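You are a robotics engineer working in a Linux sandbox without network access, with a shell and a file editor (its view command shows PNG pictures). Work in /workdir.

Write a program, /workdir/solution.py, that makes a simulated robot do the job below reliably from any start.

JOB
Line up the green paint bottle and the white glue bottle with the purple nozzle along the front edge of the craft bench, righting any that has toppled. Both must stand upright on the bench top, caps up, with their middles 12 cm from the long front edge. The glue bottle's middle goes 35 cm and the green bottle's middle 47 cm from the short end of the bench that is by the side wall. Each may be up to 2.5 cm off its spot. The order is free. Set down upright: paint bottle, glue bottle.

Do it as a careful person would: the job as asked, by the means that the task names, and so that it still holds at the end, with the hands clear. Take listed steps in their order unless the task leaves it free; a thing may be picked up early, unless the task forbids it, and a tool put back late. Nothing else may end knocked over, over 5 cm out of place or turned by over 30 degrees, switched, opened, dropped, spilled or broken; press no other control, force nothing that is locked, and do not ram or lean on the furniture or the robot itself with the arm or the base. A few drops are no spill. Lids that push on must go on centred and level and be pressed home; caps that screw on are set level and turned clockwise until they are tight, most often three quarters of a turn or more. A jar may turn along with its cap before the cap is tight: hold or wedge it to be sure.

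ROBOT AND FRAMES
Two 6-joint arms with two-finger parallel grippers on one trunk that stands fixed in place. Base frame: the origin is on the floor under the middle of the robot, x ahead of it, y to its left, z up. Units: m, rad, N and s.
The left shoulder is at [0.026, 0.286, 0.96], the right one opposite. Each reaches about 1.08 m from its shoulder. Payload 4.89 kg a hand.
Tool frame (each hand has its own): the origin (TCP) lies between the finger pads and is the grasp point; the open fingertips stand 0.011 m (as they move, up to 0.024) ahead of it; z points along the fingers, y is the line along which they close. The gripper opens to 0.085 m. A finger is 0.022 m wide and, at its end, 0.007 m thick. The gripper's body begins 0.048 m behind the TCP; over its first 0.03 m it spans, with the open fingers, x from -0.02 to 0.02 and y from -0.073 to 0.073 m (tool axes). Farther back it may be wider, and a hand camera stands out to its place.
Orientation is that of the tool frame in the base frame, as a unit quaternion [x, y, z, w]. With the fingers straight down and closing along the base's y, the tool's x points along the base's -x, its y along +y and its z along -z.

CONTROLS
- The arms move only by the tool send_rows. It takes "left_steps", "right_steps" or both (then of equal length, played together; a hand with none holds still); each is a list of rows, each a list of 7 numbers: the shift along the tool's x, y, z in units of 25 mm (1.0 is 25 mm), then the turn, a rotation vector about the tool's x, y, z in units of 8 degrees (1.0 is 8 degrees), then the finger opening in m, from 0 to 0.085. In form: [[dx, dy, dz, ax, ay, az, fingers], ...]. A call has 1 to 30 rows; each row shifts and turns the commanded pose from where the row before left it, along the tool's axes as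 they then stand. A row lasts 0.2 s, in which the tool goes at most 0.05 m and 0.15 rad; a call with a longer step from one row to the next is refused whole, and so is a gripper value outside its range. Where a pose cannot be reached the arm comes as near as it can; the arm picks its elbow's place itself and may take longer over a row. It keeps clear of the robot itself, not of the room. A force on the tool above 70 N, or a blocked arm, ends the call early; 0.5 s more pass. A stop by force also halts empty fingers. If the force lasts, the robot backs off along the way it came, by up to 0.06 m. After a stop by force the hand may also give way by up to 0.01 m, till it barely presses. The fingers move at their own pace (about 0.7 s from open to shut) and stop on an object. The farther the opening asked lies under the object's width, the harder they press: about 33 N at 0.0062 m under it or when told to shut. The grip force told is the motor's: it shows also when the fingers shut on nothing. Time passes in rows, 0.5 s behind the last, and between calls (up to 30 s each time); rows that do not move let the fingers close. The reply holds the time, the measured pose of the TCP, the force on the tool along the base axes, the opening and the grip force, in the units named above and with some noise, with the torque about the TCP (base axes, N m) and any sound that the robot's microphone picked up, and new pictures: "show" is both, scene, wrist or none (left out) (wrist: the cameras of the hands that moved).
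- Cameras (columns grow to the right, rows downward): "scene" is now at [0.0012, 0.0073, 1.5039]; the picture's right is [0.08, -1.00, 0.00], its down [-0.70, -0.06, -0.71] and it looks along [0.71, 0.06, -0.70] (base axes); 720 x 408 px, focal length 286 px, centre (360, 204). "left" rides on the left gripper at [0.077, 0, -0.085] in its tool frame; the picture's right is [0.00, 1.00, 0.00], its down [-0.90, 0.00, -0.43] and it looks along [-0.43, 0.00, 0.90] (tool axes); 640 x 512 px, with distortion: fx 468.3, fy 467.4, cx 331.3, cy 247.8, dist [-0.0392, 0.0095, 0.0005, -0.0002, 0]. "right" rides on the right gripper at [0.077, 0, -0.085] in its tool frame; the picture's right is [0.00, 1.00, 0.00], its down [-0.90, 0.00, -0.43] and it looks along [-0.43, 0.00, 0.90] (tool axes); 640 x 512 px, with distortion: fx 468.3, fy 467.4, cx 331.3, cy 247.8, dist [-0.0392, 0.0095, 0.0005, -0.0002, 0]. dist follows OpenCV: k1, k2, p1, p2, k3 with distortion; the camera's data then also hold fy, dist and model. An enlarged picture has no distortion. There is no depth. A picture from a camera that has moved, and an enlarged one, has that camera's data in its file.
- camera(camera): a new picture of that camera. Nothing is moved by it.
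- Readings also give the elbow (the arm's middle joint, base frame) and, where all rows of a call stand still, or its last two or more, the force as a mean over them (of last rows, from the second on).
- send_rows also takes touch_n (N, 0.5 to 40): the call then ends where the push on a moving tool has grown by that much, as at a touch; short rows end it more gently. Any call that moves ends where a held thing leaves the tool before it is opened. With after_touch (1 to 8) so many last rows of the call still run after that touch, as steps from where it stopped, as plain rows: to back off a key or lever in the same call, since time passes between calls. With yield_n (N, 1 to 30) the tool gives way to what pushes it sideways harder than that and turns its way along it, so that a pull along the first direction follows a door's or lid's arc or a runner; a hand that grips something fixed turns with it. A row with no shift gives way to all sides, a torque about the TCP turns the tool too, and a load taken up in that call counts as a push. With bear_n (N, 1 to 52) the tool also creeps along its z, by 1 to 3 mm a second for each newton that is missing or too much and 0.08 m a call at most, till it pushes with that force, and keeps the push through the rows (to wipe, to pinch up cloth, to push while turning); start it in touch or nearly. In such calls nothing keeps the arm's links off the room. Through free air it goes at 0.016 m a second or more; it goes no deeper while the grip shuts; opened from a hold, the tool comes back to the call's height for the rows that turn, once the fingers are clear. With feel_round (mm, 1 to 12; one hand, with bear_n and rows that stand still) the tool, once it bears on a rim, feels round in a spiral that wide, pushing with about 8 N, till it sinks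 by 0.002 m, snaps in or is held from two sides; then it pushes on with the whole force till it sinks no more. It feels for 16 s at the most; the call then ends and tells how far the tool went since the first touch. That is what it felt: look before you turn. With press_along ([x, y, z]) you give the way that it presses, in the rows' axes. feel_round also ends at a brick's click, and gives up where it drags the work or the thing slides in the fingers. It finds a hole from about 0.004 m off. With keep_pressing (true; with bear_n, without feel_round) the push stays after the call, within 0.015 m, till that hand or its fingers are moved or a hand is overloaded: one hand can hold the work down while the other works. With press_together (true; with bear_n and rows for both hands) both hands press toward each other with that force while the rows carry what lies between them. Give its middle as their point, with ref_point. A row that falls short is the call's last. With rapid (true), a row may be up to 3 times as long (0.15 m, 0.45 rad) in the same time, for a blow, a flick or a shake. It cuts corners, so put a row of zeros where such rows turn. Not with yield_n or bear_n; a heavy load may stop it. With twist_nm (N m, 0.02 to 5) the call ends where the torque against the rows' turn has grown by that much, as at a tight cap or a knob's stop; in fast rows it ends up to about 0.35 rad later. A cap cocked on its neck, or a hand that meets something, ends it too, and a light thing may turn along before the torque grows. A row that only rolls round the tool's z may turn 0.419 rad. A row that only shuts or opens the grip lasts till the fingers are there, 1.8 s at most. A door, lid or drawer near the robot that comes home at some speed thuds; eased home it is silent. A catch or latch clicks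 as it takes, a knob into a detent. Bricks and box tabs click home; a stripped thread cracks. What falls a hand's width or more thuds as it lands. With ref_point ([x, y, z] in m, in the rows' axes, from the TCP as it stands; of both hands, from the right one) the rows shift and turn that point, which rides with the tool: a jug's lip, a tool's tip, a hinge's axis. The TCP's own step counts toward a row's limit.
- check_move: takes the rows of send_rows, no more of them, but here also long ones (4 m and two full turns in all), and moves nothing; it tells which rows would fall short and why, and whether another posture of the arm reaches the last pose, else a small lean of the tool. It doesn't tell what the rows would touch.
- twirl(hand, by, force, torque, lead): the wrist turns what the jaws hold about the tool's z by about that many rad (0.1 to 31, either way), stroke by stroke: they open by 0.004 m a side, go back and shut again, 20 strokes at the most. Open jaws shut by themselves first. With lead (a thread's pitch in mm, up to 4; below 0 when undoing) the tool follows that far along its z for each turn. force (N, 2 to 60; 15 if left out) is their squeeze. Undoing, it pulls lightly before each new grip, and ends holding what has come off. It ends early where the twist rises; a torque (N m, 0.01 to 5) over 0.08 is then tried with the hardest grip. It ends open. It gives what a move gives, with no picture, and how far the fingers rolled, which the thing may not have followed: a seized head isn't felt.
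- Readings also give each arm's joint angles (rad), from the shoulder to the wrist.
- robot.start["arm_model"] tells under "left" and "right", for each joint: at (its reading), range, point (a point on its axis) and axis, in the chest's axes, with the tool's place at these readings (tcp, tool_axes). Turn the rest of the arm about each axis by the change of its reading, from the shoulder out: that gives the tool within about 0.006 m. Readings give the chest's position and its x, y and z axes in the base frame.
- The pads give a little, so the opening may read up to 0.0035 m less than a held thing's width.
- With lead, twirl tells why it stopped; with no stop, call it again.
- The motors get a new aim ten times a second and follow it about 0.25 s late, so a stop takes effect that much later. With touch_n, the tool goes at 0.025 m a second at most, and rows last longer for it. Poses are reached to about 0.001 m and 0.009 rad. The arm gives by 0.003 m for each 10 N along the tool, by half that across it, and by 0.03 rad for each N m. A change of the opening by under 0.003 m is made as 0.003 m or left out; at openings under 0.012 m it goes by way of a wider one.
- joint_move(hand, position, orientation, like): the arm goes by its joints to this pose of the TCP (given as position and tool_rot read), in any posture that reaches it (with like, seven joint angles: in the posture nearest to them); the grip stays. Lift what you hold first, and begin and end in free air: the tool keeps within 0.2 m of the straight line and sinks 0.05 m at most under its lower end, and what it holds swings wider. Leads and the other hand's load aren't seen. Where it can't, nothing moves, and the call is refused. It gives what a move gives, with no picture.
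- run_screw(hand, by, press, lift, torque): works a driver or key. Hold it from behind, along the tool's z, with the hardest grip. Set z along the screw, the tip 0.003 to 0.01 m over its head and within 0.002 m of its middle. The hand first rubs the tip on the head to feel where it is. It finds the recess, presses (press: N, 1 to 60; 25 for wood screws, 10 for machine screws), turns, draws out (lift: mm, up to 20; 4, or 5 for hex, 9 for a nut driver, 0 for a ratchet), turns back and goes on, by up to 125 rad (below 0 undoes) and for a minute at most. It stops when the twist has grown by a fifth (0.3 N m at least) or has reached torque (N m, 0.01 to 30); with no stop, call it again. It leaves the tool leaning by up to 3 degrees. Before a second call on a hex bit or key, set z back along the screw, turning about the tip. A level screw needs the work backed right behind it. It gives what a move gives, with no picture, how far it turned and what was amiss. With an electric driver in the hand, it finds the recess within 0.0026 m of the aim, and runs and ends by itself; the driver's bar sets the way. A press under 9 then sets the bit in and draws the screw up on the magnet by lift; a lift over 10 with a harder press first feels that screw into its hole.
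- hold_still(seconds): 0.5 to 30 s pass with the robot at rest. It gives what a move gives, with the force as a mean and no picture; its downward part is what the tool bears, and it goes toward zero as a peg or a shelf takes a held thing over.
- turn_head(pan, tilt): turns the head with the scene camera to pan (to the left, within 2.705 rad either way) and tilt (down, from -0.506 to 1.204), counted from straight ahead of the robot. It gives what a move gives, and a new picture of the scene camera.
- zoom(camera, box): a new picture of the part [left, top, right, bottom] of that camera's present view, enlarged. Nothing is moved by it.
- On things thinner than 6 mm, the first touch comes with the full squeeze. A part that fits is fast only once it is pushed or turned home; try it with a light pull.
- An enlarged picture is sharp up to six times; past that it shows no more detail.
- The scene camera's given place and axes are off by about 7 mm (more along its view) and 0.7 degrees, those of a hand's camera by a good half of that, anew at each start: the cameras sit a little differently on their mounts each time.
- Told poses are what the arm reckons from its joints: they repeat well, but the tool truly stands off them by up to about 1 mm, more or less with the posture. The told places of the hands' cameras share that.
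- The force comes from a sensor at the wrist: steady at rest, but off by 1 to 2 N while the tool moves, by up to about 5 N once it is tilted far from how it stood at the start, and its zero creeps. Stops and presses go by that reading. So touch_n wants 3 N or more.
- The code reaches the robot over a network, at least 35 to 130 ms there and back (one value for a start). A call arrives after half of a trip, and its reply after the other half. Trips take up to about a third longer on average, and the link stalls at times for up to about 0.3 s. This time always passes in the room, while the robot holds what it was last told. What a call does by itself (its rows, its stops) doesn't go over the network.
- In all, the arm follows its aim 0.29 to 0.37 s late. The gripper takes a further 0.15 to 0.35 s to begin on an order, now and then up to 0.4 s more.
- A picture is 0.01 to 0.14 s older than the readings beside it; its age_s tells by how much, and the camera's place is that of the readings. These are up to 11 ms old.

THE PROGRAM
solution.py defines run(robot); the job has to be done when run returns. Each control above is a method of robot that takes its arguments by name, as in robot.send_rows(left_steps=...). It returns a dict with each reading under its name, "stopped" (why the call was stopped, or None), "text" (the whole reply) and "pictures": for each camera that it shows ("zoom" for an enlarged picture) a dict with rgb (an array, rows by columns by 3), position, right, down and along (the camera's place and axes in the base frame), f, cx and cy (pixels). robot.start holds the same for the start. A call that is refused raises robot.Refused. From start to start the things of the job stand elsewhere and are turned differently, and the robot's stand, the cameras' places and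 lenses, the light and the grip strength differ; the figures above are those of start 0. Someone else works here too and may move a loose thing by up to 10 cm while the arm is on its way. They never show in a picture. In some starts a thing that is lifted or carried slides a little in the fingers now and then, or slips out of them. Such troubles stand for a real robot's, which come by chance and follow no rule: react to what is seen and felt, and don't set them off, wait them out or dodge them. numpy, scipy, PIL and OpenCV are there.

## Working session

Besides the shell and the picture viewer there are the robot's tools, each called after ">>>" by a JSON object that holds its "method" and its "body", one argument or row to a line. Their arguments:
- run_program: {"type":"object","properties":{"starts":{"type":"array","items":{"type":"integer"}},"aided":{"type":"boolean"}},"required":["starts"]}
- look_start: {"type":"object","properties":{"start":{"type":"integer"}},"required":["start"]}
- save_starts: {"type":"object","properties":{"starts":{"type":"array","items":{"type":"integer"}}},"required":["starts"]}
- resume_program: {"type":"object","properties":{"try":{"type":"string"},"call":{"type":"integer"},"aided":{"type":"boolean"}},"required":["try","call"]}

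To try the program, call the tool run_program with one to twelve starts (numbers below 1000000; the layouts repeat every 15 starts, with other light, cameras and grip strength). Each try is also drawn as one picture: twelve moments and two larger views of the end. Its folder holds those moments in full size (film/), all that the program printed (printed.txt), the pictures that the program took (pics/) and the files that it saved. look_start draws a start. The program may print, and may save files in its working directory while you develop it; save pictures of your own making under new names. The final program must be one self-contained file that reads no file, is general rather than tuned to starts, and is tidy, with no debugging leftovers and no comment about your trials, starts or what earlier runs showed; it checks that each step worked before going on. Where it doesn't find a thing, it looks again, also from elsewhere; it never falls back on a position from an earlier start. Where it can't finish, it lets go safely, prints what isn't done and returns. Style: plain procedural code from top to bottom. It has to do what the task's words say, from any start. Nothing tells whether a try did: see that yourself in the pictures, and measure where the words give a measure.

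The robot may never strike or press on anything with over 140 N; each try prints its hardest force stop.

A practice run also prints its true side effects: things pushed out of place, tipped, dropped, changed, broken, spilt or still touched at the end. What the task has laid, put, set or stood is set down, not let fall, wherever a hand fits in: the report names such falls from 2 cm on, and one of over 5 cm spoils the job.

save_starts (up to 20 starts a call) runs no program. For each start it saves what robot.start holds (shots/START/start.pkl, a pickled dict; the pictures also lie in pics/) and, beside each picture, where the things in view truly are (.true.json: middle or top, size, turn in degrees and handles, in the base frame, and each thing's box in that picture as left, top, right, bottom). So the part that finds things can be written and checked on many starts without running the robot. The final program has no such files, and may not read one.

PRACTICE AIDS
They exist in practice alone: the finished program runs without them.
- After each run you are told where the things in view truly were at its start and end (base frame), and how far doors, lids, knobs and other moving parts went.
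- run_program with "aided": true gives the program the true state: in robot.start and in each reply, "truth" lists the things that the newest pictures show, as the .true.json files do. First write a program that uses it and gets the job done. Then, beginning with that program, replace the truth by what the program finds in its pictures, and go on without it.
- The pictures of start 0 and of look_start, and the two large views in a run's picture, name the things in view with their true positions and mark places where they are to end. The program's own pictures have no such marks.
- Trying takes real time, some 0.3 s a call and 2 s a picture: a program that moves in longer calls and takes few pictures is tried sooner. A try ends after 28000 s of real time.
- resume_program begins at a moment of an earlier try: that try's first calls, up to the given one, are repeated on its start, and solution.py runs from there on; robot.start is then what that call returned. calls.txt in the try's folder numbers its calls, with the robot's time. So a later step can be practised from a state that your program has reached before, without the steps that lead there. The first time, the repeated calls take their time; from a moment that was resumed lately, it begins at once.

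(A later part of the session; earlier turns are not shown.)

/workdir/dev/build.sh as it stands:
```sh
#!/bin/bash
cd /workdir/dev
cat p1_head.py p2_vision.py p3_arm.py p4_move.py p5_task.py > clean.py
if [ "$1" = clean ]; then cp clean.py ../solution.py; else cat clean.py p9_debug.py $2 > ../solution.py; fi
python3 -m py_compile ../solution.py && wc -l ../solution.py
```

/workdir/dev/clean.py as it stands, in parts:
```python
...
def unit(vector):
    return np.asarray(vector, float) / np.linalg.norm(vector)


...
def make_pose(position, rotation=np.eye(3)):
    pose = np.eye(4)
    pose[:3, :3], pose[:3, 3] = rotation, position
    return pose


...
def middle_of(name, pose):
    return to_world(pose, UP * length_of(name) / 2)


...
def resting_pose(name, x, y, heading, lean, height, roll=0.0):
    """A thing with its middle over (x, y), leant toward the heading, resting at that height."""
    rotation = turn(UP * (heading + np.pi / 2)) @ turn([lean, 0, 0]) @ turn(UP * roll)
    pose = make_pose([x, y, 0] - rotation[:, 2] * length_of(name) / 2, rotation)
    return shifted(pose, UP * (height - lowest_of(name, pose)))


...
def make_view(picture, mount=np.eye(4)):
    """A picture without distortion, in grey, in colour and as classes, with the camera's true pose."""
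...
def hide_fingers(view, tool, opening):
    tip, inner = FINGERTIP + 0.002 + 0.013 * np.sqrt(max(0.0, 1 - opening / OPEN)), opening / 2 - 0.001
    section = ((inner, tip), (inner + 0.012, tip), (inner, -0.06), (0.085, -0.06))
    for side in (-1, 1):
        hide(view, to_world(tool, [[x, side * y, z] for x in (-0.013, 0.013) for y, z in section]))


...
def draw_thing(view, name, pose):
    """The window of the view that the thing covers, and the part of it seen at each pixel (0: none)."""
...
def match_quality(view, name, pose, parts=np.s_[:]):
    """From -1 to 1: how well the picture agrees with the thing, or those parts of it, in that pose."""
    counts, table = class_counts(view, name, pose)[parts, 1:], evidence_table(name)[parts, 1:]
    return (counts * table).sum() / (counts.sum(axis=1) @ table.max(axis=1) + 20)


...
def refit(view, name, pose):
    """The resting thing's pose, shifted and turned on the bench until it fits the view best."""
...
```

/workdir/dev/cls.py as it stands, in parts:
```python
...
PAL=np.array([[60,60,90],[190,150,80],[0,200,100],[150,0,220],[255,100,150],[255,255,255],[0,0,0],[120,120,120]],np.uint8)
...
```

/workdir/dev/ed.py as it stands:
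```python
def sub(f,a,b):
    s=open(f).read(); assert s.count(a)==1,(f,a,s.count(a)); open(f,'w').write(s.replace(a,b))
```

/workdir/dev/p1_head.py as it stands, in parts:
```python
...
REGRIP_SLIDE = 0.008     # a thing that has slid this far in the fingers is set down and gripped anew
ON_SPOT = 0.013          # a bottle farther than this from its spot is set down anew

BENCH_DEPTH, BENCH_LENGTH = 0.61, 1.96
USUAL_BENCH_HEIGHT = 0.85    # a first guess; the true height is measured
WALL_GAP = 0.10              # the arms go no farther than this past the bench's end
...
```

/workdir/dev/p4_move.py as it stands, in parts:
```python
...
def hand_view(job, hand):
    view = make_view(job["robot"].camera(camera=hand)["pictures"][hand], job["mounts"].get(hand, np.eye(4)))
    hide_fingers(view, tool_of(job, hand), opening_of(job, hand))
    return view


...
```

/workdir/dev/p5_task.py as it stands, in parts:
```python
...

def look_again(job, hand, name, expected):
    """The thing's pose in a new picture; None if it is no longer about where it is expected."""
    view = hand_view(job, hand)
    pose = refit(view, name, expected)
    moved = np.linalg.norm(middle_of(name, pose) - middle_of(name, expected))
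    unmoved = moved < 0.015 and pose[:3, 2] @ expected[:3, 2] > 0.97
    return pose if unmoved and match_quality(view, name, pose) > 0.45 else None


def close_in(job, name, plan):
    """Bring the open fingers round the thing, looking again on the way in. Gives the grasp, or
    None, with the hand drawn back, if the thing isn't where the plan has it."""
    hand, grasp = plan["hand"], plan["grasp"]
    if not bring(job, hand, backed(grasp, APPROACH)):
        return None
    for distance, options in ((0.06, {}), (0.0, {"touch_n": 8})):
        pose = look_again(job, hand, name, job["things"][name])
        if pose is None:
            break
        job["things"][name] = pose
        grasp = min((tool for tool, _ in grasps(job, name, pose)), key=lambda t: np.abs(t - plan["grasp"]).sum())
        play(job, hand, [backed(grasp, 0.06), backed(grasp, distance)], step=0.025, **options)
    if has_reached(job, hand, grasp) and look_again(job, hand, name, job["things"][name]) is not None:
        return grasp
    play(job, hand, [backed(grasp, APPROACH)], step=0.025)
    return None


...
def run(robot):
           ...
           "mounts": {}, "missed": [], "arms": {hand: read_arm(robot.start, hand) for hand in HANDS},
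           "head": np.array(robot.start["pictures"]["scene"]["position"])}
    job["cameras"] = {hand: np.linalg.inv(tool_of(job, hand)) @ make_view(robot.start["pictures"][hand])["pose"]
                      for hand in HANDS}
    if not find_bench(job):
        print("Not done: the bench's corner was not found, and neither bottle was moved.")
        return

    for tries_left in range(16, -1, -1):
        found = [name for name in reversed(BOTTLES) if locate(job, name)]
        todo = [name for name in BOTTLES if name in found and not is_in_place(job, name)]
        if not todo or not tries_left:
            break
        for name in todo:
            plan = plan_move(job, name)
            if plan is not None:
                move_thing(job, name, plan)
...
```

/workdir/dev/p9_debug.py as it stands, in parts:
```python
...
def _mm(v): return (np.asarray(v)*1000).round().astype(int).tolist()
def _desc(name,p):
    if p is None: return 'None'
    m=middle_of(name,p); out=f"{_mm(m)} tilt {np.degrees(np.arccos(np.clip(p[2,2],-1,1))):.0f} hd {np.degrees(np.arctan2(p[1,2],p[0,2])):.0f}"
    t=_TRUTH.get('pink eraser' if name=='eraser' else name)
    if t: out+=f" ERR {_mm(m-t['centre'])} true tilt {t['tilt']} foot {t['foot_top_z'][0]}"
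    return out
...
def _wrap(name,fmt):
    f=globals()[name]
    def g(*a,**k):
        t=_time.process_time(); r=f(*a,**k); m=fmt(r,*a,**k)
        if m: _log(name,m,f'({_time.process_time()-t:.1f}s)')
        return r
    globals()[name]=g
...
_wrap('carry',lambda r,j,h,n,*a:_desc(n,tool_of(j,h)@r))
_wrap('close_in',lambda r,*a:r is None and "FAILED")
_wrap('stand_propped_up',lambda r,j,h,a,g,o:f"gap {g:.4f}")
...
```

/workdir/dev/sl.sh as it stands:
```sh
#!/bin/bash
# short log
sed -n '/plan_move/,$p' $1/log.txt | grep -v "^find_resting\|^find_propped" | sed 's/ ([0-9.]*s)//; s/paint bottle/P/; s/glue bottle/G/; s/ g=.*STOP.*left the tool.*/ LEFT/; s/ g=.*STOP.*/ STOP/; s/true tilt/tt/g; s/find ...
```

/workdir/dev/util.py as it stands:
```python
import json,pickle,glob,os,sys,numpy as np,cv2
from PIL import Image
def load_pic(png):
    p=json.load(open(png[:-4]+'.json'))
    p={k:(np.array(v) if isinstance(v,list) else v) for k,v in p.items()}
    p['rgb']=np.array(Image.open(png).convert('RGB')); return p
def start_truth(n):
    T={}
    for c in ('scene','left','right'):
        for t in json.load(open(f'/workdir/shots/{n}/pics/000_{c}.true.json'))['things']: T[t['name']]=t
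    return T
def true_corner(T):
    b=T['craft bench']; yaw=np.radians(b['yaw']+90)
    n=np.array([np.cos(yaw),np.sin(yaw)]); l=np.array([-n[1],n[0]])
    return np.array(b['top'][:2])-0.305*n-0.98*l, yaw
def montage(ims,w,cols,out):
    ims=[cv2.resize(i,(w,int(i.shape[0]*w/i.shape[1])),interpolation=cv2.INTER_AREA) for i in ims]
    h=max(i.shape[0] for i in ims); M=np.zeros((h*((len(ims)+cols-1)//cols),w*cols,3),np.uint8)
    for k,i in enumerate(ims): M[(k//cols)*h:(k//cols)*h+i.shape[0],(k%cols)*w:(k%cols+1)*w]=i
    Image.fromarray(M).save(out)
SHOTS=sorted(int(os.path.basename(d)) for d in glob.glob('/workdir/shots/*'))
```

```bash
cd /workdir; grep -n -A40 SABOTAGE runs/012_start0/log.txt | tail -22 | cut -c1-150; echo ....; sed -n '/SABOTAGE/,$p' runs/012_start0/log.txt | grep -n -B7 "close_in FAILED" | head -40| cut -c1-170; echo; grep -B8 "close_in FAILED" runs/012_start7/log.txt | cut -c1-170; ls runs/012_start0/pics | wc -l
```

```text
45-   #45 left 3 t=63.6 p=[757, 100, 950] F=[-1.6, 0.3, -0.4] w=0.0851 g=0.1 
46-   #46 left 5 t=65.3 p=[719, 140, 1021] F=[-1.4, 0.6, -0.6] w=0.0851 g=0.0 
47-   #47 left 13 t=68.5 p=[439, 293, 1250] F=[-0.4, 0.4, 0.0] w=0.0851 g=0.1 
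48-   #48 right 11 t=71.4 p=[685, -263, 1166] F=[0.2, -0.5, -0.1] w=0.0851 g=0.1 
49-find_resting glue bottle [786, -263, 947] tilt 0 hd 0 ERR [-2, 1, 0] true tilt 0 foot 0.86 q 0.82 sh 1.00 (0.1s)
50-   #50 right 11 t=74.6 p=[440, -297, 1250] F=[0.6, -0.2, 0.9] w=0.0851 g=0.0 
51-   #51 left 13 t=77.8 p=[675, 99, 1173] F=[-0.5, 0.6, 0.0] w=0.0851 g=0.1 
52-find_resting paint bottle [800, 31, 888] tilt 90 hd -1 ERR [4, 2, -1] true tilt 90 foot 0.855 q 0.87 sh 1.00 (0.1s)
53-find_resting spool [720, 332, 881] tilt 0 hd 0 q 0.76 sh 1.00 (0.2s)
54-find_resting eraser [720, 294, 887] tilt 0 hd 0 ERR [1, 2, 0] true tilt 90 foot 0.86 q 0.76 sh 0.79 (0.3s)
55-find_propped None (0.0s)
56-plan_move paint bottle left z [ 0.26 -0.01 -0.97] x [-0.97  0.02 -0.26] yaw -89 via [708, 31, 860] False cost 8.18 (0.5s)
57-   #53 left 8 t=81.2 p=[766, 32, 1045] F=[-0.3, 0.3, -0.2] w=0.0851 g=0.0 
58-   #55 left 6 t=83.1 p=[793, 30, 948] F=[-0.3, 0.5, -0.5] w=0.0851 g=0.0 
59-   #57 left 4 t=86.5 p=[810, 31, 890] F=[-0.5, 0.5, -0.5] w=0.0851 g=0.0 
60-   #59 left 3 t=89.0 p=[810, 31, 890] F=[-1.3, 0.4, 0.0] w=0.0552 g=31.0 
61-find_in_hand p [802, 31, 889] tilt 90 hd -1 ERR [6, 0, 0] true tilt 90 foot 0.855 change [0, 1, -1] 1 (0.6s)
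62-   #61 left 2 t=90.7 p=[810, 31, 906] F=[-0.3, 0.2, -4.4] w=0.0552 g=31.1 
63-find_in_hand p [806, 31, 905] tilt 90 hd -0 ERR [10, 0, 1] true tilt 90 foot 0.871 change [-5, 0, 1] -0 (0.6s)
64-   #63 left 8 t=93.6 p=[768, 28, 906] F=[-0.1, 0.4, -3.5] w=0.0552 g=31.3 
65-find_in_hand p [764, 32, 905] tilt 91 hd -36 ERR [8, -5, 0] true tilt 91 foot 0.871 change [1, 0, 0] 0 (0.4s)
66-   #65 left 8 t=96.3 p=[728, 27, 905] F=[-0.6, 0.3, -3.7] w=0.0552 g=31.3 
....
53-find_resting paint bottle [707, 39, 888] tilt 90 hd -89 ERR [-2, -2, -1] true tilt 90 foot 0.855 q 0.83 sh 1.00 (0.1s)
54-find_propped None (0.0s)
55-plan_move paint bottle right z [-0.    0.42 -0.91] x [-0.01  0.91  0.42] yaw 120 via [698, 27, 874] True cost -2.79 (0.3s)
56-   #77 right 13 t=119.8 p=[708, -38, 1035] F=[0.9, -0.1, -0.7] w=0.0851 g=0.1 
57-   #79 right 6 t=121.7 p=[710, 4, 944] F=[0.1, -0.2, -0.6] w=0.0851 g=0.0 
58-   #81 right 4 t=125.1 p=[709, 34, 890] F=[0.0, -0.4, -0.4] w=0.0851 g=0.1 
59-   #83 right 7 t=127.2 p=[711, -34, 1036] F=[-0.4, -0.4, 0.2] w=0.0851 g=0.2 
60:close_in FAILED (0.3s)
--
68-find_propped None (0.0s)
69-plan_move paint bottle right z [-0.01  0.42 -0.91] x [ 0.02 -0.91 -0.42] yaw 90 via [699, 27, 874] True cost -1.81 (0.5s)
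70-   #89 left 13 t=141.8 p=[438, 292, 1251] F=[-0.1, 0.1, 0.0] w=0.0851 g=0.0 
71-   #90 right 13 t=145.1 p=[713, -39, 1035] F=[-0.3, 0.1, -0.3] w=0.0851 g=0.1 
72-   #92 right 6 t=147.0 p=[708, 8, 945] F=[0.3, -0.3, -0.2] w=0.0851 g=0.0 
73-   #94 right 4 t=150.3 p=[708, 33, 890] F=[-0.1, -0.2, -0.6] w=0.0851 g=0.0 
74-   #96 right 7 t=152.5 p=[708, -35, 1036] F=[-0.2, 0.1, -0.6] w=0.0851 g=0.0 
75:close_in FAILED (0.3s)
--
83-find_propped None (0.0s)
84-plan_move paint bottle right z [-0.01  0.42 -0.91] x [-0.02  0.91  0.42] yaw 120 via [699, 27, 874] True cost -1.79 (0.5s)
85-   #102 left 13 t=166.6 p=[439, 293, 1249] F=[-0.3, 0.4, 0.0] w=0.0851 g=0.1 
86-   #103 right 17 t=170.7 p=[711, -38, 1035] F=[0.0, 0.1, -0.4] w=0.0851 g=0.1 
87-   #105 right 5 t=172.4 p=[710, 3, 944] F=[0.7, 0.1, -0.6] w=0.0851 g=0.1 
88-   #107 right 4 t=175.8 p=[710, 35, 890] F=[0.3, 0.0, 0.0] w=0.0851 g=0.0 
89-   #109 right 7 t=177.9 p=[710, -34, 1035] F=[-0.2, 0.1, -0.7] w=0.0851 g=0.0 
90:close_in FAILED (0.3s)
--
98-find_propped None (0.0s)
99-plan_move paint bottle right z [-0.01  0.42 -0.91] x [ 0.02 -0.91 -0.42] yaw 90 via [699, 27, 874] True cost -0.80 (0.4s)
100-   #115 left 13 t=192.7 p=[439, 293, 1251] F=[0.0, 0.4, 0.3] w=0.0851 g=0.0 
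101-   #116 right 13 t=195.9 p=[710, -37, 1036] F=[0.5, 0.1, -0.2] w=0.0851 g=0.0 
102-   #118 right 6 t=197.8 p=[709, 8, 945] F=[0.6, -0.5, 0.2] w=0.0851 g=0.0 
103-   #120 right 4 t=201.2 p=[707, 32, 890] F=[0.4, 0.0, -0.7] w=0.0851 g=0.0 
104-   #122 right 7 t=203.3 p=[708, -34, 1035] F=[-0.2, -0.1, -1.0] w=0.0851 g=0.0 
105:close_in FAILED (0.3s)
--
112-find_propped None (0.0s)
113-plan_move paint bottle right z [-0.01  0.42 -0.91] x [-0.02  0.91  0.42] yaw 120 via [699, 27, 874] True cost -0.79 (0.5s)
114-   #128 left 13 t=217.5 p=[439, 293, 1250] F=[0.0, 0.2, 0.2] w=0.0851 g=0.0 
115-   #129 right 17 t=221.6 p=[712, -39, 1035] F=[-0.4, -0.4, -0.4] w=0.0851 g=0.1 

find_resting glue bottle [737, -204, 881] tilt 90 hd 55 ERR [-2, -1, 0] true tilt 90 foot 0.858 q 0.91 sh 1.00 (0.1s)
   #125 right 7 t=198.5 p=[606, -42, 1174] F=[-0.5, -0.3, -0.1] w=0.0851 g=0.0 
find_resting paint bottle [681, -42, 940] tilt 0 hd 0 ERR [0, -2, 1] true tilt 0 foot 0.86 q 0.78 sh 1.00 (0.1s)
find_resting glue bottle [739, -204, 881] tilt 90 hd 56 ERR [0, -1, 0] true tilt 90 foot 0.858 q 0.85 sh 0.85 (0.1s)
plan_move glue bottle right z [-0.05 -0.07 -1.  ] x [ 0.57  0.82 -0.09] yaw 35 via [703, -204, 860] False cost 8.23 (0.5s)
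   #127 right 18 t=204.2 p=[738, -203, 1045] F=[0.3, 0.1, -0.2] w=0.0851 g=0.1 
   #129 right 5 t=206.0 p=[733, -208, 947] F=[0.4, 0.2, -0.1] w=0.0851 g=0.2 
   #131 right 4 t=207.9 p=[739, -201, 1046] F=[0.2, -0.7, -0.3] w=0.0851 g=0.0 
close_in FAILED (0.2s)
210
```

```bash
cd /workdir; ls runs/012_start0/pics | sed -n 60,80p; grep -n "^ *8[0-3] \|^ *13[01] " runs/012_start0/calls.txt | cut -c1-100; cat dev/cls.py; head -12 runs/012_start0/log.txt | cut -c1-150; grep calibrate runs/012_start0/log.txt
```

```text
076_left.png
079_left.json
079_left.png
081_left.json
081_left.png
083_left.json
083_left.png
091_right.json
091_right.png
094_right.json
094_right.png
096_right.json
096_right.png
099_right.json
099_right.png
101_right.json
101_right.png
105_right.json
105_right.png
108_left.json
108_left.png
80:80 121.8 s camera
81:81 125.1 s send_rows
82:82 125.1 s camera
83:83 127.2 s send_rows
130:130 221.6 s camera
131:131 223.3 s send_rows
from util import *
exec(open('/workdir/dev/clean.py').read())
PAL=np.array([[60,60,90],[190,150,80],[0,200,100],[150,0,220],[255,100,150],[255,255,255],[0,0,0],[120,120,120]],np.uint8)
if __name__=='__main__':
    ims=[PAL[make_view(load_pic(f))['classes']] for f in sys.argv[4:]]
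    montage(ims,int(sys.argv[2]),int(sys.argv[3]),sys.argv[1])
rough_bench [590, -470, 850] 0.0 (0.4s)
   #1 left 7 t=2.5 p=[440, 295, 1240] F=[0.1, 0.3, 0.1] w=0.0851 g=0.1 
   #2 right 6 t=4.4 p=[552, -270, 1125] F=[-0.6, -0.1, 0.3] w=0.0851 g=0.1 
   #4 right 10 t=7.1 p=[597, -157, 1126] F=[0.1, -1.1, 0.1] w=0.0851 g=0.1 
   #6 right 11 t=10.0 p=[670, -247, 1166] F=[-0.2, -0.1, 0.1] w=0.0851 g=0.1 
calibrate shift [0, -2, -2] rot [0.57 0.1  0.16] height 0.8599 (0.3s)
   #8 right 2 t=11.3 p=[669, -247, 1176] F=[0.5, 0.1, -0.2] w=0.0851 g=0.0 
exact_bench [566, -455, 860] -0.3 (0.1s)
   #10 right 14 t=15.0 p=[663, -206, 1174] F=[0.2, 0.8, -0.3] w=0.0851 g=0.0 
find_resting glue bottle [785, -263, 947] tilt 0 hd 0 ERR [-3, 1, 0] true tilt 0 foot 0.86 q 0.82 sh 1.00 (0.1s)
find_resting glue bottle [785, -263, 947] tilt 0 hd 0 ERR [-3, 1, 0] true tilt 0 foot 0.86 q 0.82 sh 1.00 (0.1s)
   #13 right 8 t=18.6 p=[441, -298, 1250] F=[-0.1, -0.5, -0.1] w=0.0851 g=0.0 
calibrate shift [0, -2, -2] rot [0.57 0.1  0.16] height 0.8599 (0.3s)
calibrate shift [1, 0, -1] rot [0.07 0.18 0.12] height 0.8607 (0.3s)
```

```bash
cd /workdir; ls runs/012_start0/pics/*.png | sed -n 36,46p; P=runs/012_start0/pics; cd dev; python3 - <<'EOF'
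from util import *
exec(open('/workdir/dev/clean.py').read())
from cls import PAL
fs=sorted(glob.glob('/workdir/runs/012_start0/pics/*.png'))
sel=[f for f in fs if os.path.basename(f)[:3] in('101','105')]
print([os.path.basename(f) for f in fs[34:50]])
EOF
```

```text
runs/012_start0/pics/096_right.png
runs/012_start0/pics/099_right.png
runs/012_start0/pics/101_right.png
runs/012_start0/pics/105_right.png
runs/012_start0/pics/108_left.png
runs/012_start0/pics/112_right.png
runs/012_start0/pics/114_right.png
runs/012_start0/pics/117_right.png
runs/012_start0/pics/120_right.png
runs/012_start0/pics/124_left.png
runs/012_start0/pics/128_right.png
['094_right.png', '096_right.png', '099_right.png', '101_right.png', '105_right.png', '108_left.png', '112_right.png', '114_right.png', '117_right.png', '120_right.png', '124_left.png', '128_right.png', '130_right.png', '132_right.png', '136_right.png', '139_left.png']
```

```bash
cd /workdir/dev; cat > t_look.py <<'EOF'
from util import *
exec(open('/workdir/dev/clean.py').read())
from cls import PAL
run=sys.argv[1]; name=sys.argv[2]; x,y,hd=map(float,sys.argv[3:6]); zmax=float(sys.argv[6])
cam=make_pose([0.077,0,-0.085],np.column_stack([[0,1,0],unit([-0.9,0,-0.43]),unit([-0.43,0,0.9])]))
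ims=[]
for f in sorted(glob.glob(f'/workdir/runs/{run}/pics/*t.png')):
    p=load_pic(f); v=make_view(p); tool=v['pose']@np.linalg.inv(cam)
    if np.linalg.norm(tool[:2,3]-[x,y])<0.04 and tool[2,3]<zmax:
        hide_fingers(v,tool,0.085)
        e=resting_pose(name,x,y,np.radians(hd),np.pi/2,0.86); r=refit(v,name,e)
        print(os.path.basename(f),tool[:3,3].round(3),'q0 %.2f q %.2f'%(match_quality(v,name,e),match_quality(v,name,r)),((middle_of(name,r)-middle_of(name,e))*1000).round(),(r[:3,2]@e[:3,2]).round(3))
        im=p['rgb'].copy(); c=PAL[v['classes']]
        for pose,col in ((e,(255,255,0)),(r,(255,0,0))):
            w,parts=draw_thing(v,name,pose); rim=cv2.morphologyEx(parts,cv2.MORPH_GRADIENT,np.ones((3,3)))>0
            c[w][rim]=col
        ims+=[im,c]
montage(ims[:8],400,4,'/workdir/dev/o.png')
EOF
python3 t_look.py 012_start0 "paint bottle" 0.708 0.040 -90 0.96
```

```text
081_left.png [0.728 0.028 0.905] q0 0.81 q 0.86 [ 15. -11.   0.] 0.978
083_left.png [0.71  0.028 0.907] q0 0.91 q 0.90 [ 3. -8.  0.] 0.986
099_right.png [0.71  0.004 0.943] q0 0.83 q 0.86 [1. 1. 0.] 1.0
101_right.png [0.708 0.035 0.889] q0 0.82 q 0.86 [-0. 31.  0.] 0.999
114_right.png [0.707 0.009 0.945] q0 0.53 q 0.68 [-0.  7.  0.] 1.0
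117_right.png [0.707 0.034 0.89 ] q0 0.13 q 0.26 [1. 6. 0.] 1.0
130_right.png [0.71  0.003 0.944] q0 0.85 q 0.87 [1. 1. 0.] 1.0
132_right.png [0.709 0.035 0.89 ] q0 0.80 q 0.84 [-0. 31.  0.] 0.999
145_right.png [0.708 0.009 0.945] q0 0.53 q 0.68 [-0.  7.  0.] 1.0
147_right.png [0.707 0.033 0.89 ] q0 0.19 q 0.33 [1. 6. 0.] 1.0
160_right.png [0.709 0.004 0.944] q0 0.84 q 0.86 [1. 1. 0.] 1.0
162_right.png [0.709 0.035 0.89 ] q0 0.81 q 0.85 [ 0. 31.  0.] 0.999
175_right.png [0.707 0.009 0.944] q0 0.53 q 0.68 [-0.  7.  0.] 1.0
177_right.png [0.707 0.034 0.889] q0 0.17 q 0.33 [0. 6. 0.] 1.0
189_right.png [0.711 0.004 0.944] q0 0.84 q 0.86 [1. 1. 0.] 1.0
192_right.png [0.709 0.035 0.889] q0 0.81 q 0.84 [-0. 31.  0.] 0.999
204_right.png [0.707 0.008 0.944] q0 0.53 q 0.68 [-1.  7.  0.] 1.0
206_right.png [0.707 0.034 0.889] q0 0.16 q 0.31 [0. 6. 0.] 1.0
218_right.png [0.709 0.004 0.944] q0 0.84 q 0.86 [1. 1. 0.] 1.0
221_right.png [0.709 0.035 0.889] q0 0.82 q 0.86 [ 0. 31.  0.] 0.999
233_right.png [0.708 0.008 0.944] q0 0.54 q 0.67 [-0.  7.  0.] 1.0
235_right.png [0.707 0.034 0.89 ] q0 0.13 q 0.26 [0. 6. 0.] 1.0
247_right.png [0.71  0.004 0.943] q0 0.84 q 0.86 [1. 1. 0.] 1.0
249_right.png [0.709 0.035 0.889] q0 0.80 q 0.84 [-0. 31.  0.] 0.999
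261_right.png [0.708 0.009 0.944] q0 0.53 q 0.68 [-0.  7.  0.] 1.0
263_right.png [0.707 0.033 0.89 ] q0 0.18 q 0.33 [-1.  6.  0.] 1.0
275_right.png [0.71  0.004 0.944] q0 0.84 q 0.87 [1. 1. 0.] 1.0
277_right.png [0.709 0.035 0.889] q0 0.81 q 0.85 [-0. 31.  0.] 0.999
289_right.png [0.708 0.009 0.944] q0 0.53 q 0.67 [-0.  7.  0.] 1.0
291_right.png [0.706 0.033 0.89 ] q0 0.16 q 0.31 [1. 6. 0.] 1.0
```

View /workdir/dev/o.png

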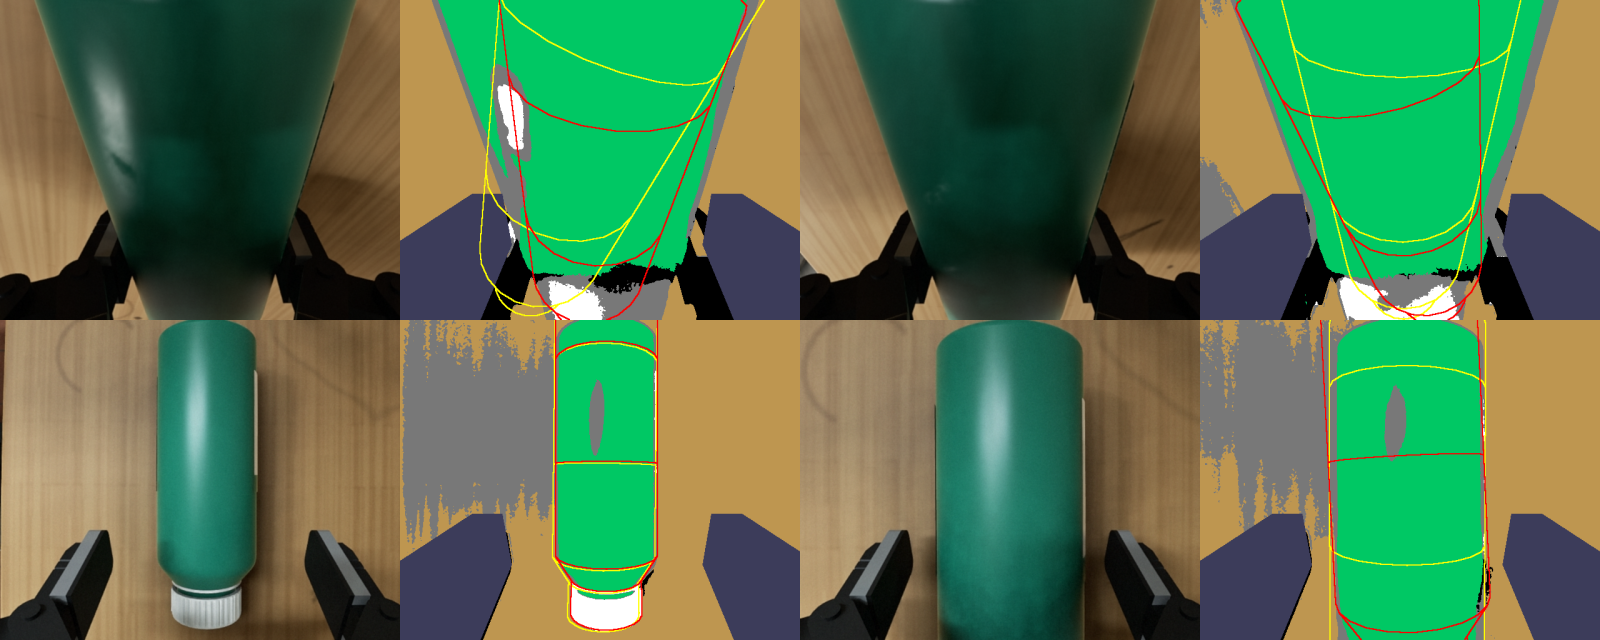

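```bash
cd /workdir/dev; sed -i 's/montage(ims\[:8\]/montage(ims[int(sys.argv[7]):int(sys.argv[7])+4]/' t_look.py; python3 t_look.py 012_start0 "paint bottle" 0.708 0.040 -90 0.96 8 >/dev/null; cp o.png o1.png; python3 t_look.py 012_start7 "glue bottle" 0.738 -0.204 55 0.96 0 | head -4; python3 - <<'EOF'
import numpy as np
from PIL import Image
Image.fromarray(np.vstack([np.array(Image.open(f)) for f in ('o1.png','o.png')])).save('o.png')
EOF
```

```text
157_right.png [ 0.733 -0.209  0.946] q0 -0.48 q 0.97 [66. 42.  0.] 1.0
178_right.png [ 0.75  -0.229  0.902] q0 0.57 q 0.79 [21. -9.  0.] 0.98
```

View /workdir/dev/o.png

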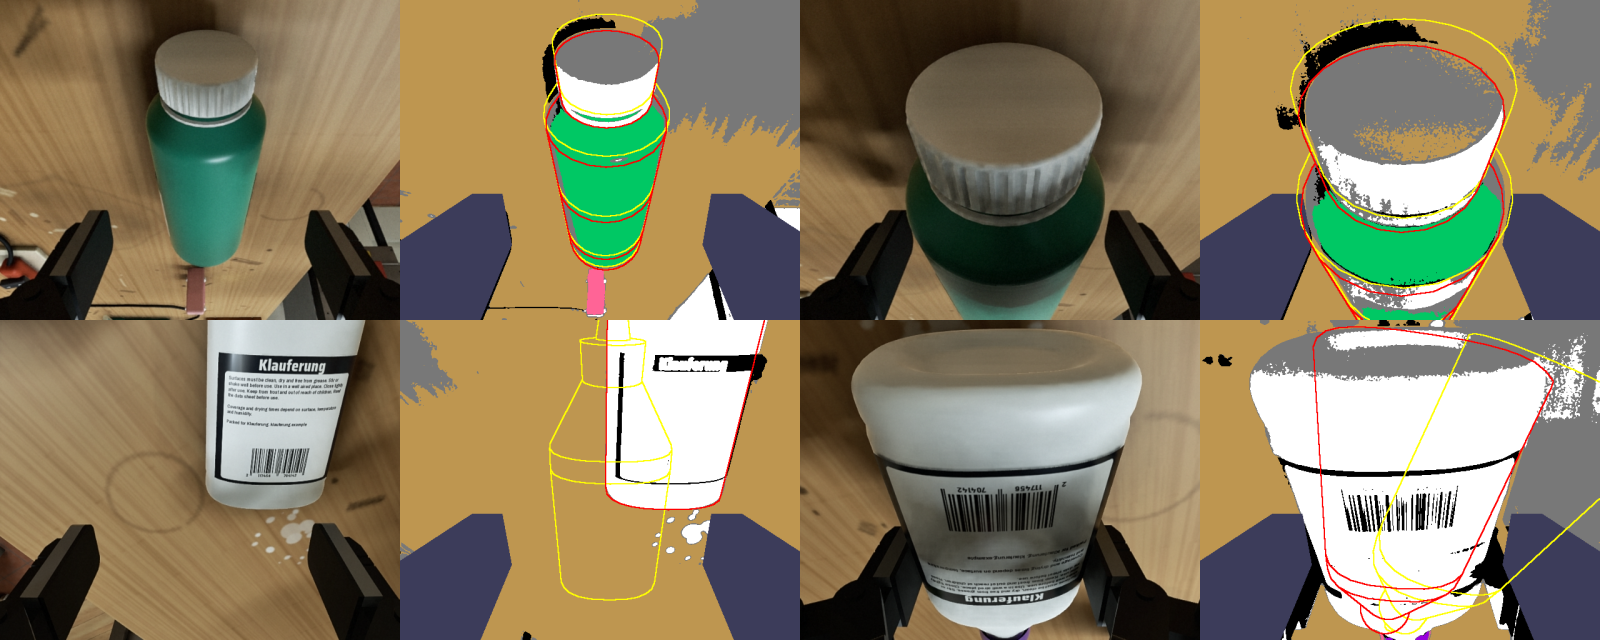

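```bash
cd /workdir/dev; python3 - <<'EOF'
from ed import sub
sub('p5_task.py','''    return pose if unmoved and match_quality(view, name, pose) > 0.45 else None
''','''    return pose if unmoved and match_quality(view, name, pose) > 0.35 else None


def is_between_fingers(job, hand, name):
    """Whether the thing is still there. From so close it overfills the picture, so this asks only
    that it shows and doesn't fit far better elsewhere."""
    view, expected = hand_view(job, hand), job["things"][name]
    here, best = (match_quality(view, name, pose) for pose in (expected, refit(view, name, expected)))
    return here > max(-0.2, best - 0.3)
''')
sub('p5_task.py','''look_again(job, hand, name, job["things"][name]) is not None:''','''is_between_fingers(job, hand, name):''')
sub('p5_task.py','''def look_again(job, hand, name, expected):''','''def look_again(job, hand, name):''')
sub('p5_task.py','''    view = hand_view(job, hand)
    pose = refit(view, name, expected)''','''    view, expected = hand_view(job, hand), job["things"][name]
    pose = refit(view, name, expected)''')
sub('p5_task.py','''look_again(job, hand, name, job["things"][name])''','''look_again(job, hand, name)''')
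sub('p9_debug.py','''_wrap('close_in',''','''_wrap('refit',lambda r,v,n,p:_JOB.get('v') and f"{n} {_desc(n,r)} d {_mm(middle_of(n,r)-middle_of(n,p))} q0 {match_quality(v,n,p):.2f} q {match_quality(v,n,r):.2f}")
_ci=close_in
def close_in(*a):
    _JOB['v']=1; r=_ci(*a); _JOB['v']=0; return r
_wrap('close_in',''')
EOF
./build.sh; cd ..; dev/sl.sh runs/012_start16 | sed -n '/SABOTAGE/,$p' | grep -v "^   #" | head -70
```

```text
1160 ../solution.py
SABOTAGE P 0
ih p [343, 676, 885] tilt 90 ERR [1, -2, -4] tt 90 foot 0.855 change [-1, 0, 4] 0
stand_propped_up gap 0.0137
ih p [362, 659, 894] tilt 90 ERR [1, -2, -6] tt 88 foot 0.863 change [-2, 0, 5] 0
ih p [372, 640, 936] tilt 57 ERR [2, -3, -4] tt 55 foot 0.867 change [2, 0, 0] -4
ih p [387, 616, 953] tilt 31 ERR [5, -6, -5] tt 28 foot 0.873 change [0, 1, 4] -0
ih p [395, 599, 953] tilt 1 ERR [6, -5, -2] tt 2 foot 0.875 change [1, 0, 0] -1
carry [393, 601, 955] tilt 1 ERR [4, -3, 0] tt 2 foot 0.875
plan_move P left z [ 0.18  0.18 -0.97] x [-0.69 -0.68 -0.26] yaw 0 via [415, 564, 900] True cost -3.28
ih p [392, 603, 938] tilt 4 ERR [1, 1, -1] tt 0 foot 0.86 change [-3, 0, 3] -4
ih p [391, 603, 939] tilt 3 ERR [1, 2, 0] tt 0 foot 0.86 change [5, 1, 13] 1
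carry [387, 599, 941] tilt 1 ERR [-3, -2, 2] tt 0 foot 0.86
plan_move P left z [ 0.18  0.18 -0.97] x [-0.69 -0.68 -0.26] yaw 0 via [415, 563, 900] True cost -3.28
ih p [391, 603, 938] tilt 4 ERR [1, 2, -1] tt 0 foot 0.86 change [-4, 0, 4] -4
ih p [392, 602, 953] tilt 4 ERR [2, 1, -1] tt 0 foot 0.875 change [0, 0, 0] 0
ih p [417, 566, 939] tilt 3 ERR [2, 1, 0] tt 1 foot 0.86 change [5, -1, 15] 1
carry [413, 561, 942] tilt 1 ERR [-2, -4, 3] tt 1 foot 0.86
plan_move P left z [ 0.18  0.18 -0.97] x [-0.69 -0.68 -0.26] yaw 0 via [426, 546, 900] True cost -3.29
ih p [415, 567, 939] tilt 4 ERR [1, 1, 0] tt 0 foot 0.86 change [-3, 0, 3] -4
ih p [414, 567, 940] tilt 3 ERR [1, 1, 0] tt 1 foot 0.86 change [4, 1, 12] 1
carry [411, 564, 941] tilt 1 ERR [-2, -2, 1] tt 1 foot 0.86
plan_move P left z [ 0.18  0.18 -0.97] x [-0.69 -0.68 -0.26] yaw 0 via [425, 546, 900] True cost -3.29
ih p [412, 568, 940] tilt 4 ERR [1, 1, 1] tt 0 foot 0.86 change [-5, 1, 2] -4
ih p [412, 567, 939] tilt 3 ERR [1, 1, -1] tt 1 foot 0.86 change [5, 0, 14] 1
carry [409, 562, 940] tilt 1 ERR [-2, -4, 0] tt 1 foot 0.86
plan_move P left z [ 0.18  0.18 -0.97] x [-0.69 -0.68 -0.26] yaw 0 via [425, 545, 900] True cost -3.29
ih p [413, 565, 939] tilt 4 ERR [2, 0, 0] tt 0 foot 0.86 change [-3, 0, 4] -4
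ih p [411, 564, 953] tilt 0 ERR [0, -1, 0] tt 1 foot 0.874 change [2, 1, -1] 4
ih p [444, 532, 952] tilt 3 ERR [2, 2, -1] tt 0 foot 0.874 change [-1, 1, 1] 1
carry [440, 528, 955] tilt 0 ERR [-2, -2, 2] tt 0 foot 0.874
plan_move G left z [ 0.18  0.18 -0.97] x [-0.69 -0.68 -0.26] yaw 0 via [611, 427, 903] True cost -3.25
SABOTAGE G -130
ih g [697, 413, 944] tilt 1 ERR [-2, -2, -4] tt 0 foot 0.86 change [1, 0, 2] -1
ih g [698, 413, 961] tilt 1 ERR [-1, -1, -2] tt 0 foot 0.876 change [0, 0, 0] -0
ih g [653, 392, 961] tilt 1 ERR [-1, -2, -3] tt 1 foot 0.876 change [0, 0, 0] -0
ih g [609, 371, 960] tilt 1 ERR [-2, -2, -3] tt 0 foot 0.875 change [0, 0, 0] -0
ih g [619, 356, 946] tilt 22 ERR [-3, 0, -5] tt 14 foot 0.857 change [-7, 1, 25] 3
carry [620, 354, 948] tilt 22 ERR [38, -41, -1] tt 22 foot 0.855
plan_move G left z [ 0.42 -0.02 -0.91] x [ 0.91 -0.04  0.42] yaw -60 via [511, 411, 870] True cost -2.01
ih g [497, 379, 883] tilt 85 ERR [-2, -3, 2] tt 90 foot 0.859 change [-1, 2, -3] -5
ih g [496, 379, 891] tilt 90 ERR [-2, -3, -5] tt 91 foot 0.873 change [-2, 0, 7] 5
ih g [501, 390, 941] tilt 56 ERR [-4, -1, -4] tt 55 foot 0.877 change [0, 0, 0] 1
ih g [505, 399, 962] tilt 24 ERR [-6, 0, -2] tt 23 foot 0.874 change [2, 1, 2] -1
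ih g [510, 409, 967] tilt 4 ERR [-5, 4, 1] tt 6 foot 0.876 change [-1, 0, 1] 1
carry [511, 411, 964] tilt 1 ERR [-4, 6, -2] tt 6 foot 0.876
plan_move G left z [ 0.18  0.18 -0.97] x [-0.69 -0.68 -0.26] yaw 0 via [517, 427, 903] True cost -3.29
ih g [510, 415, 942] tilt 0 ERR [0, 1, -6] tt 0 foot 0.86 change [-1, 0, 5] -0
ih g [511, 415, 939] tilt 1 ERR [2, 2, -9] tt 0 foot 0.86 change [4, 0, 19] 1
carry [509, 413, 944] tilt 1 ERR [0, 0, -4] tt 0 foot 0.86
plan_move G left z [ 0.18  0.18 -0.97] x [-0.69 -0.68 -0.26] yaw 0 via [516, 427, 903] True cost -3.29
ih g [510, 415, 941] tilt 1 ERR [2, 2, -7] tt 0 foot 0.86 change [-3, 0, 8] 1
ih g [510, 415, 956] tilt 1 ERR [2, 2, -7] tt 0 foot 0.875 change [0, 0, 0] -0
ih g [528, 445, 956] tilt 1 ERR [2, 1, -7] tt 0 foot 0.875 change [0, 0, 0] -0
carry [525, 442, 963] tilt 0 ERR [-1, -2, 0] tt 0 foot 0.875
```

```bash
cd /workdir/dev; python3 - <<'EOF'
from ed import sub
sub('p5_task.py','range(16, -1, -1)','range(MOST_TRIES, -1, -1)')
sub('p1_head.py','''is set down anew

''','''is set down anew
MOST_TRIES = 30          # at gripping a bottle, in all

''')
EOF
./build.sh
```

```text
1161 ../solution.py
```

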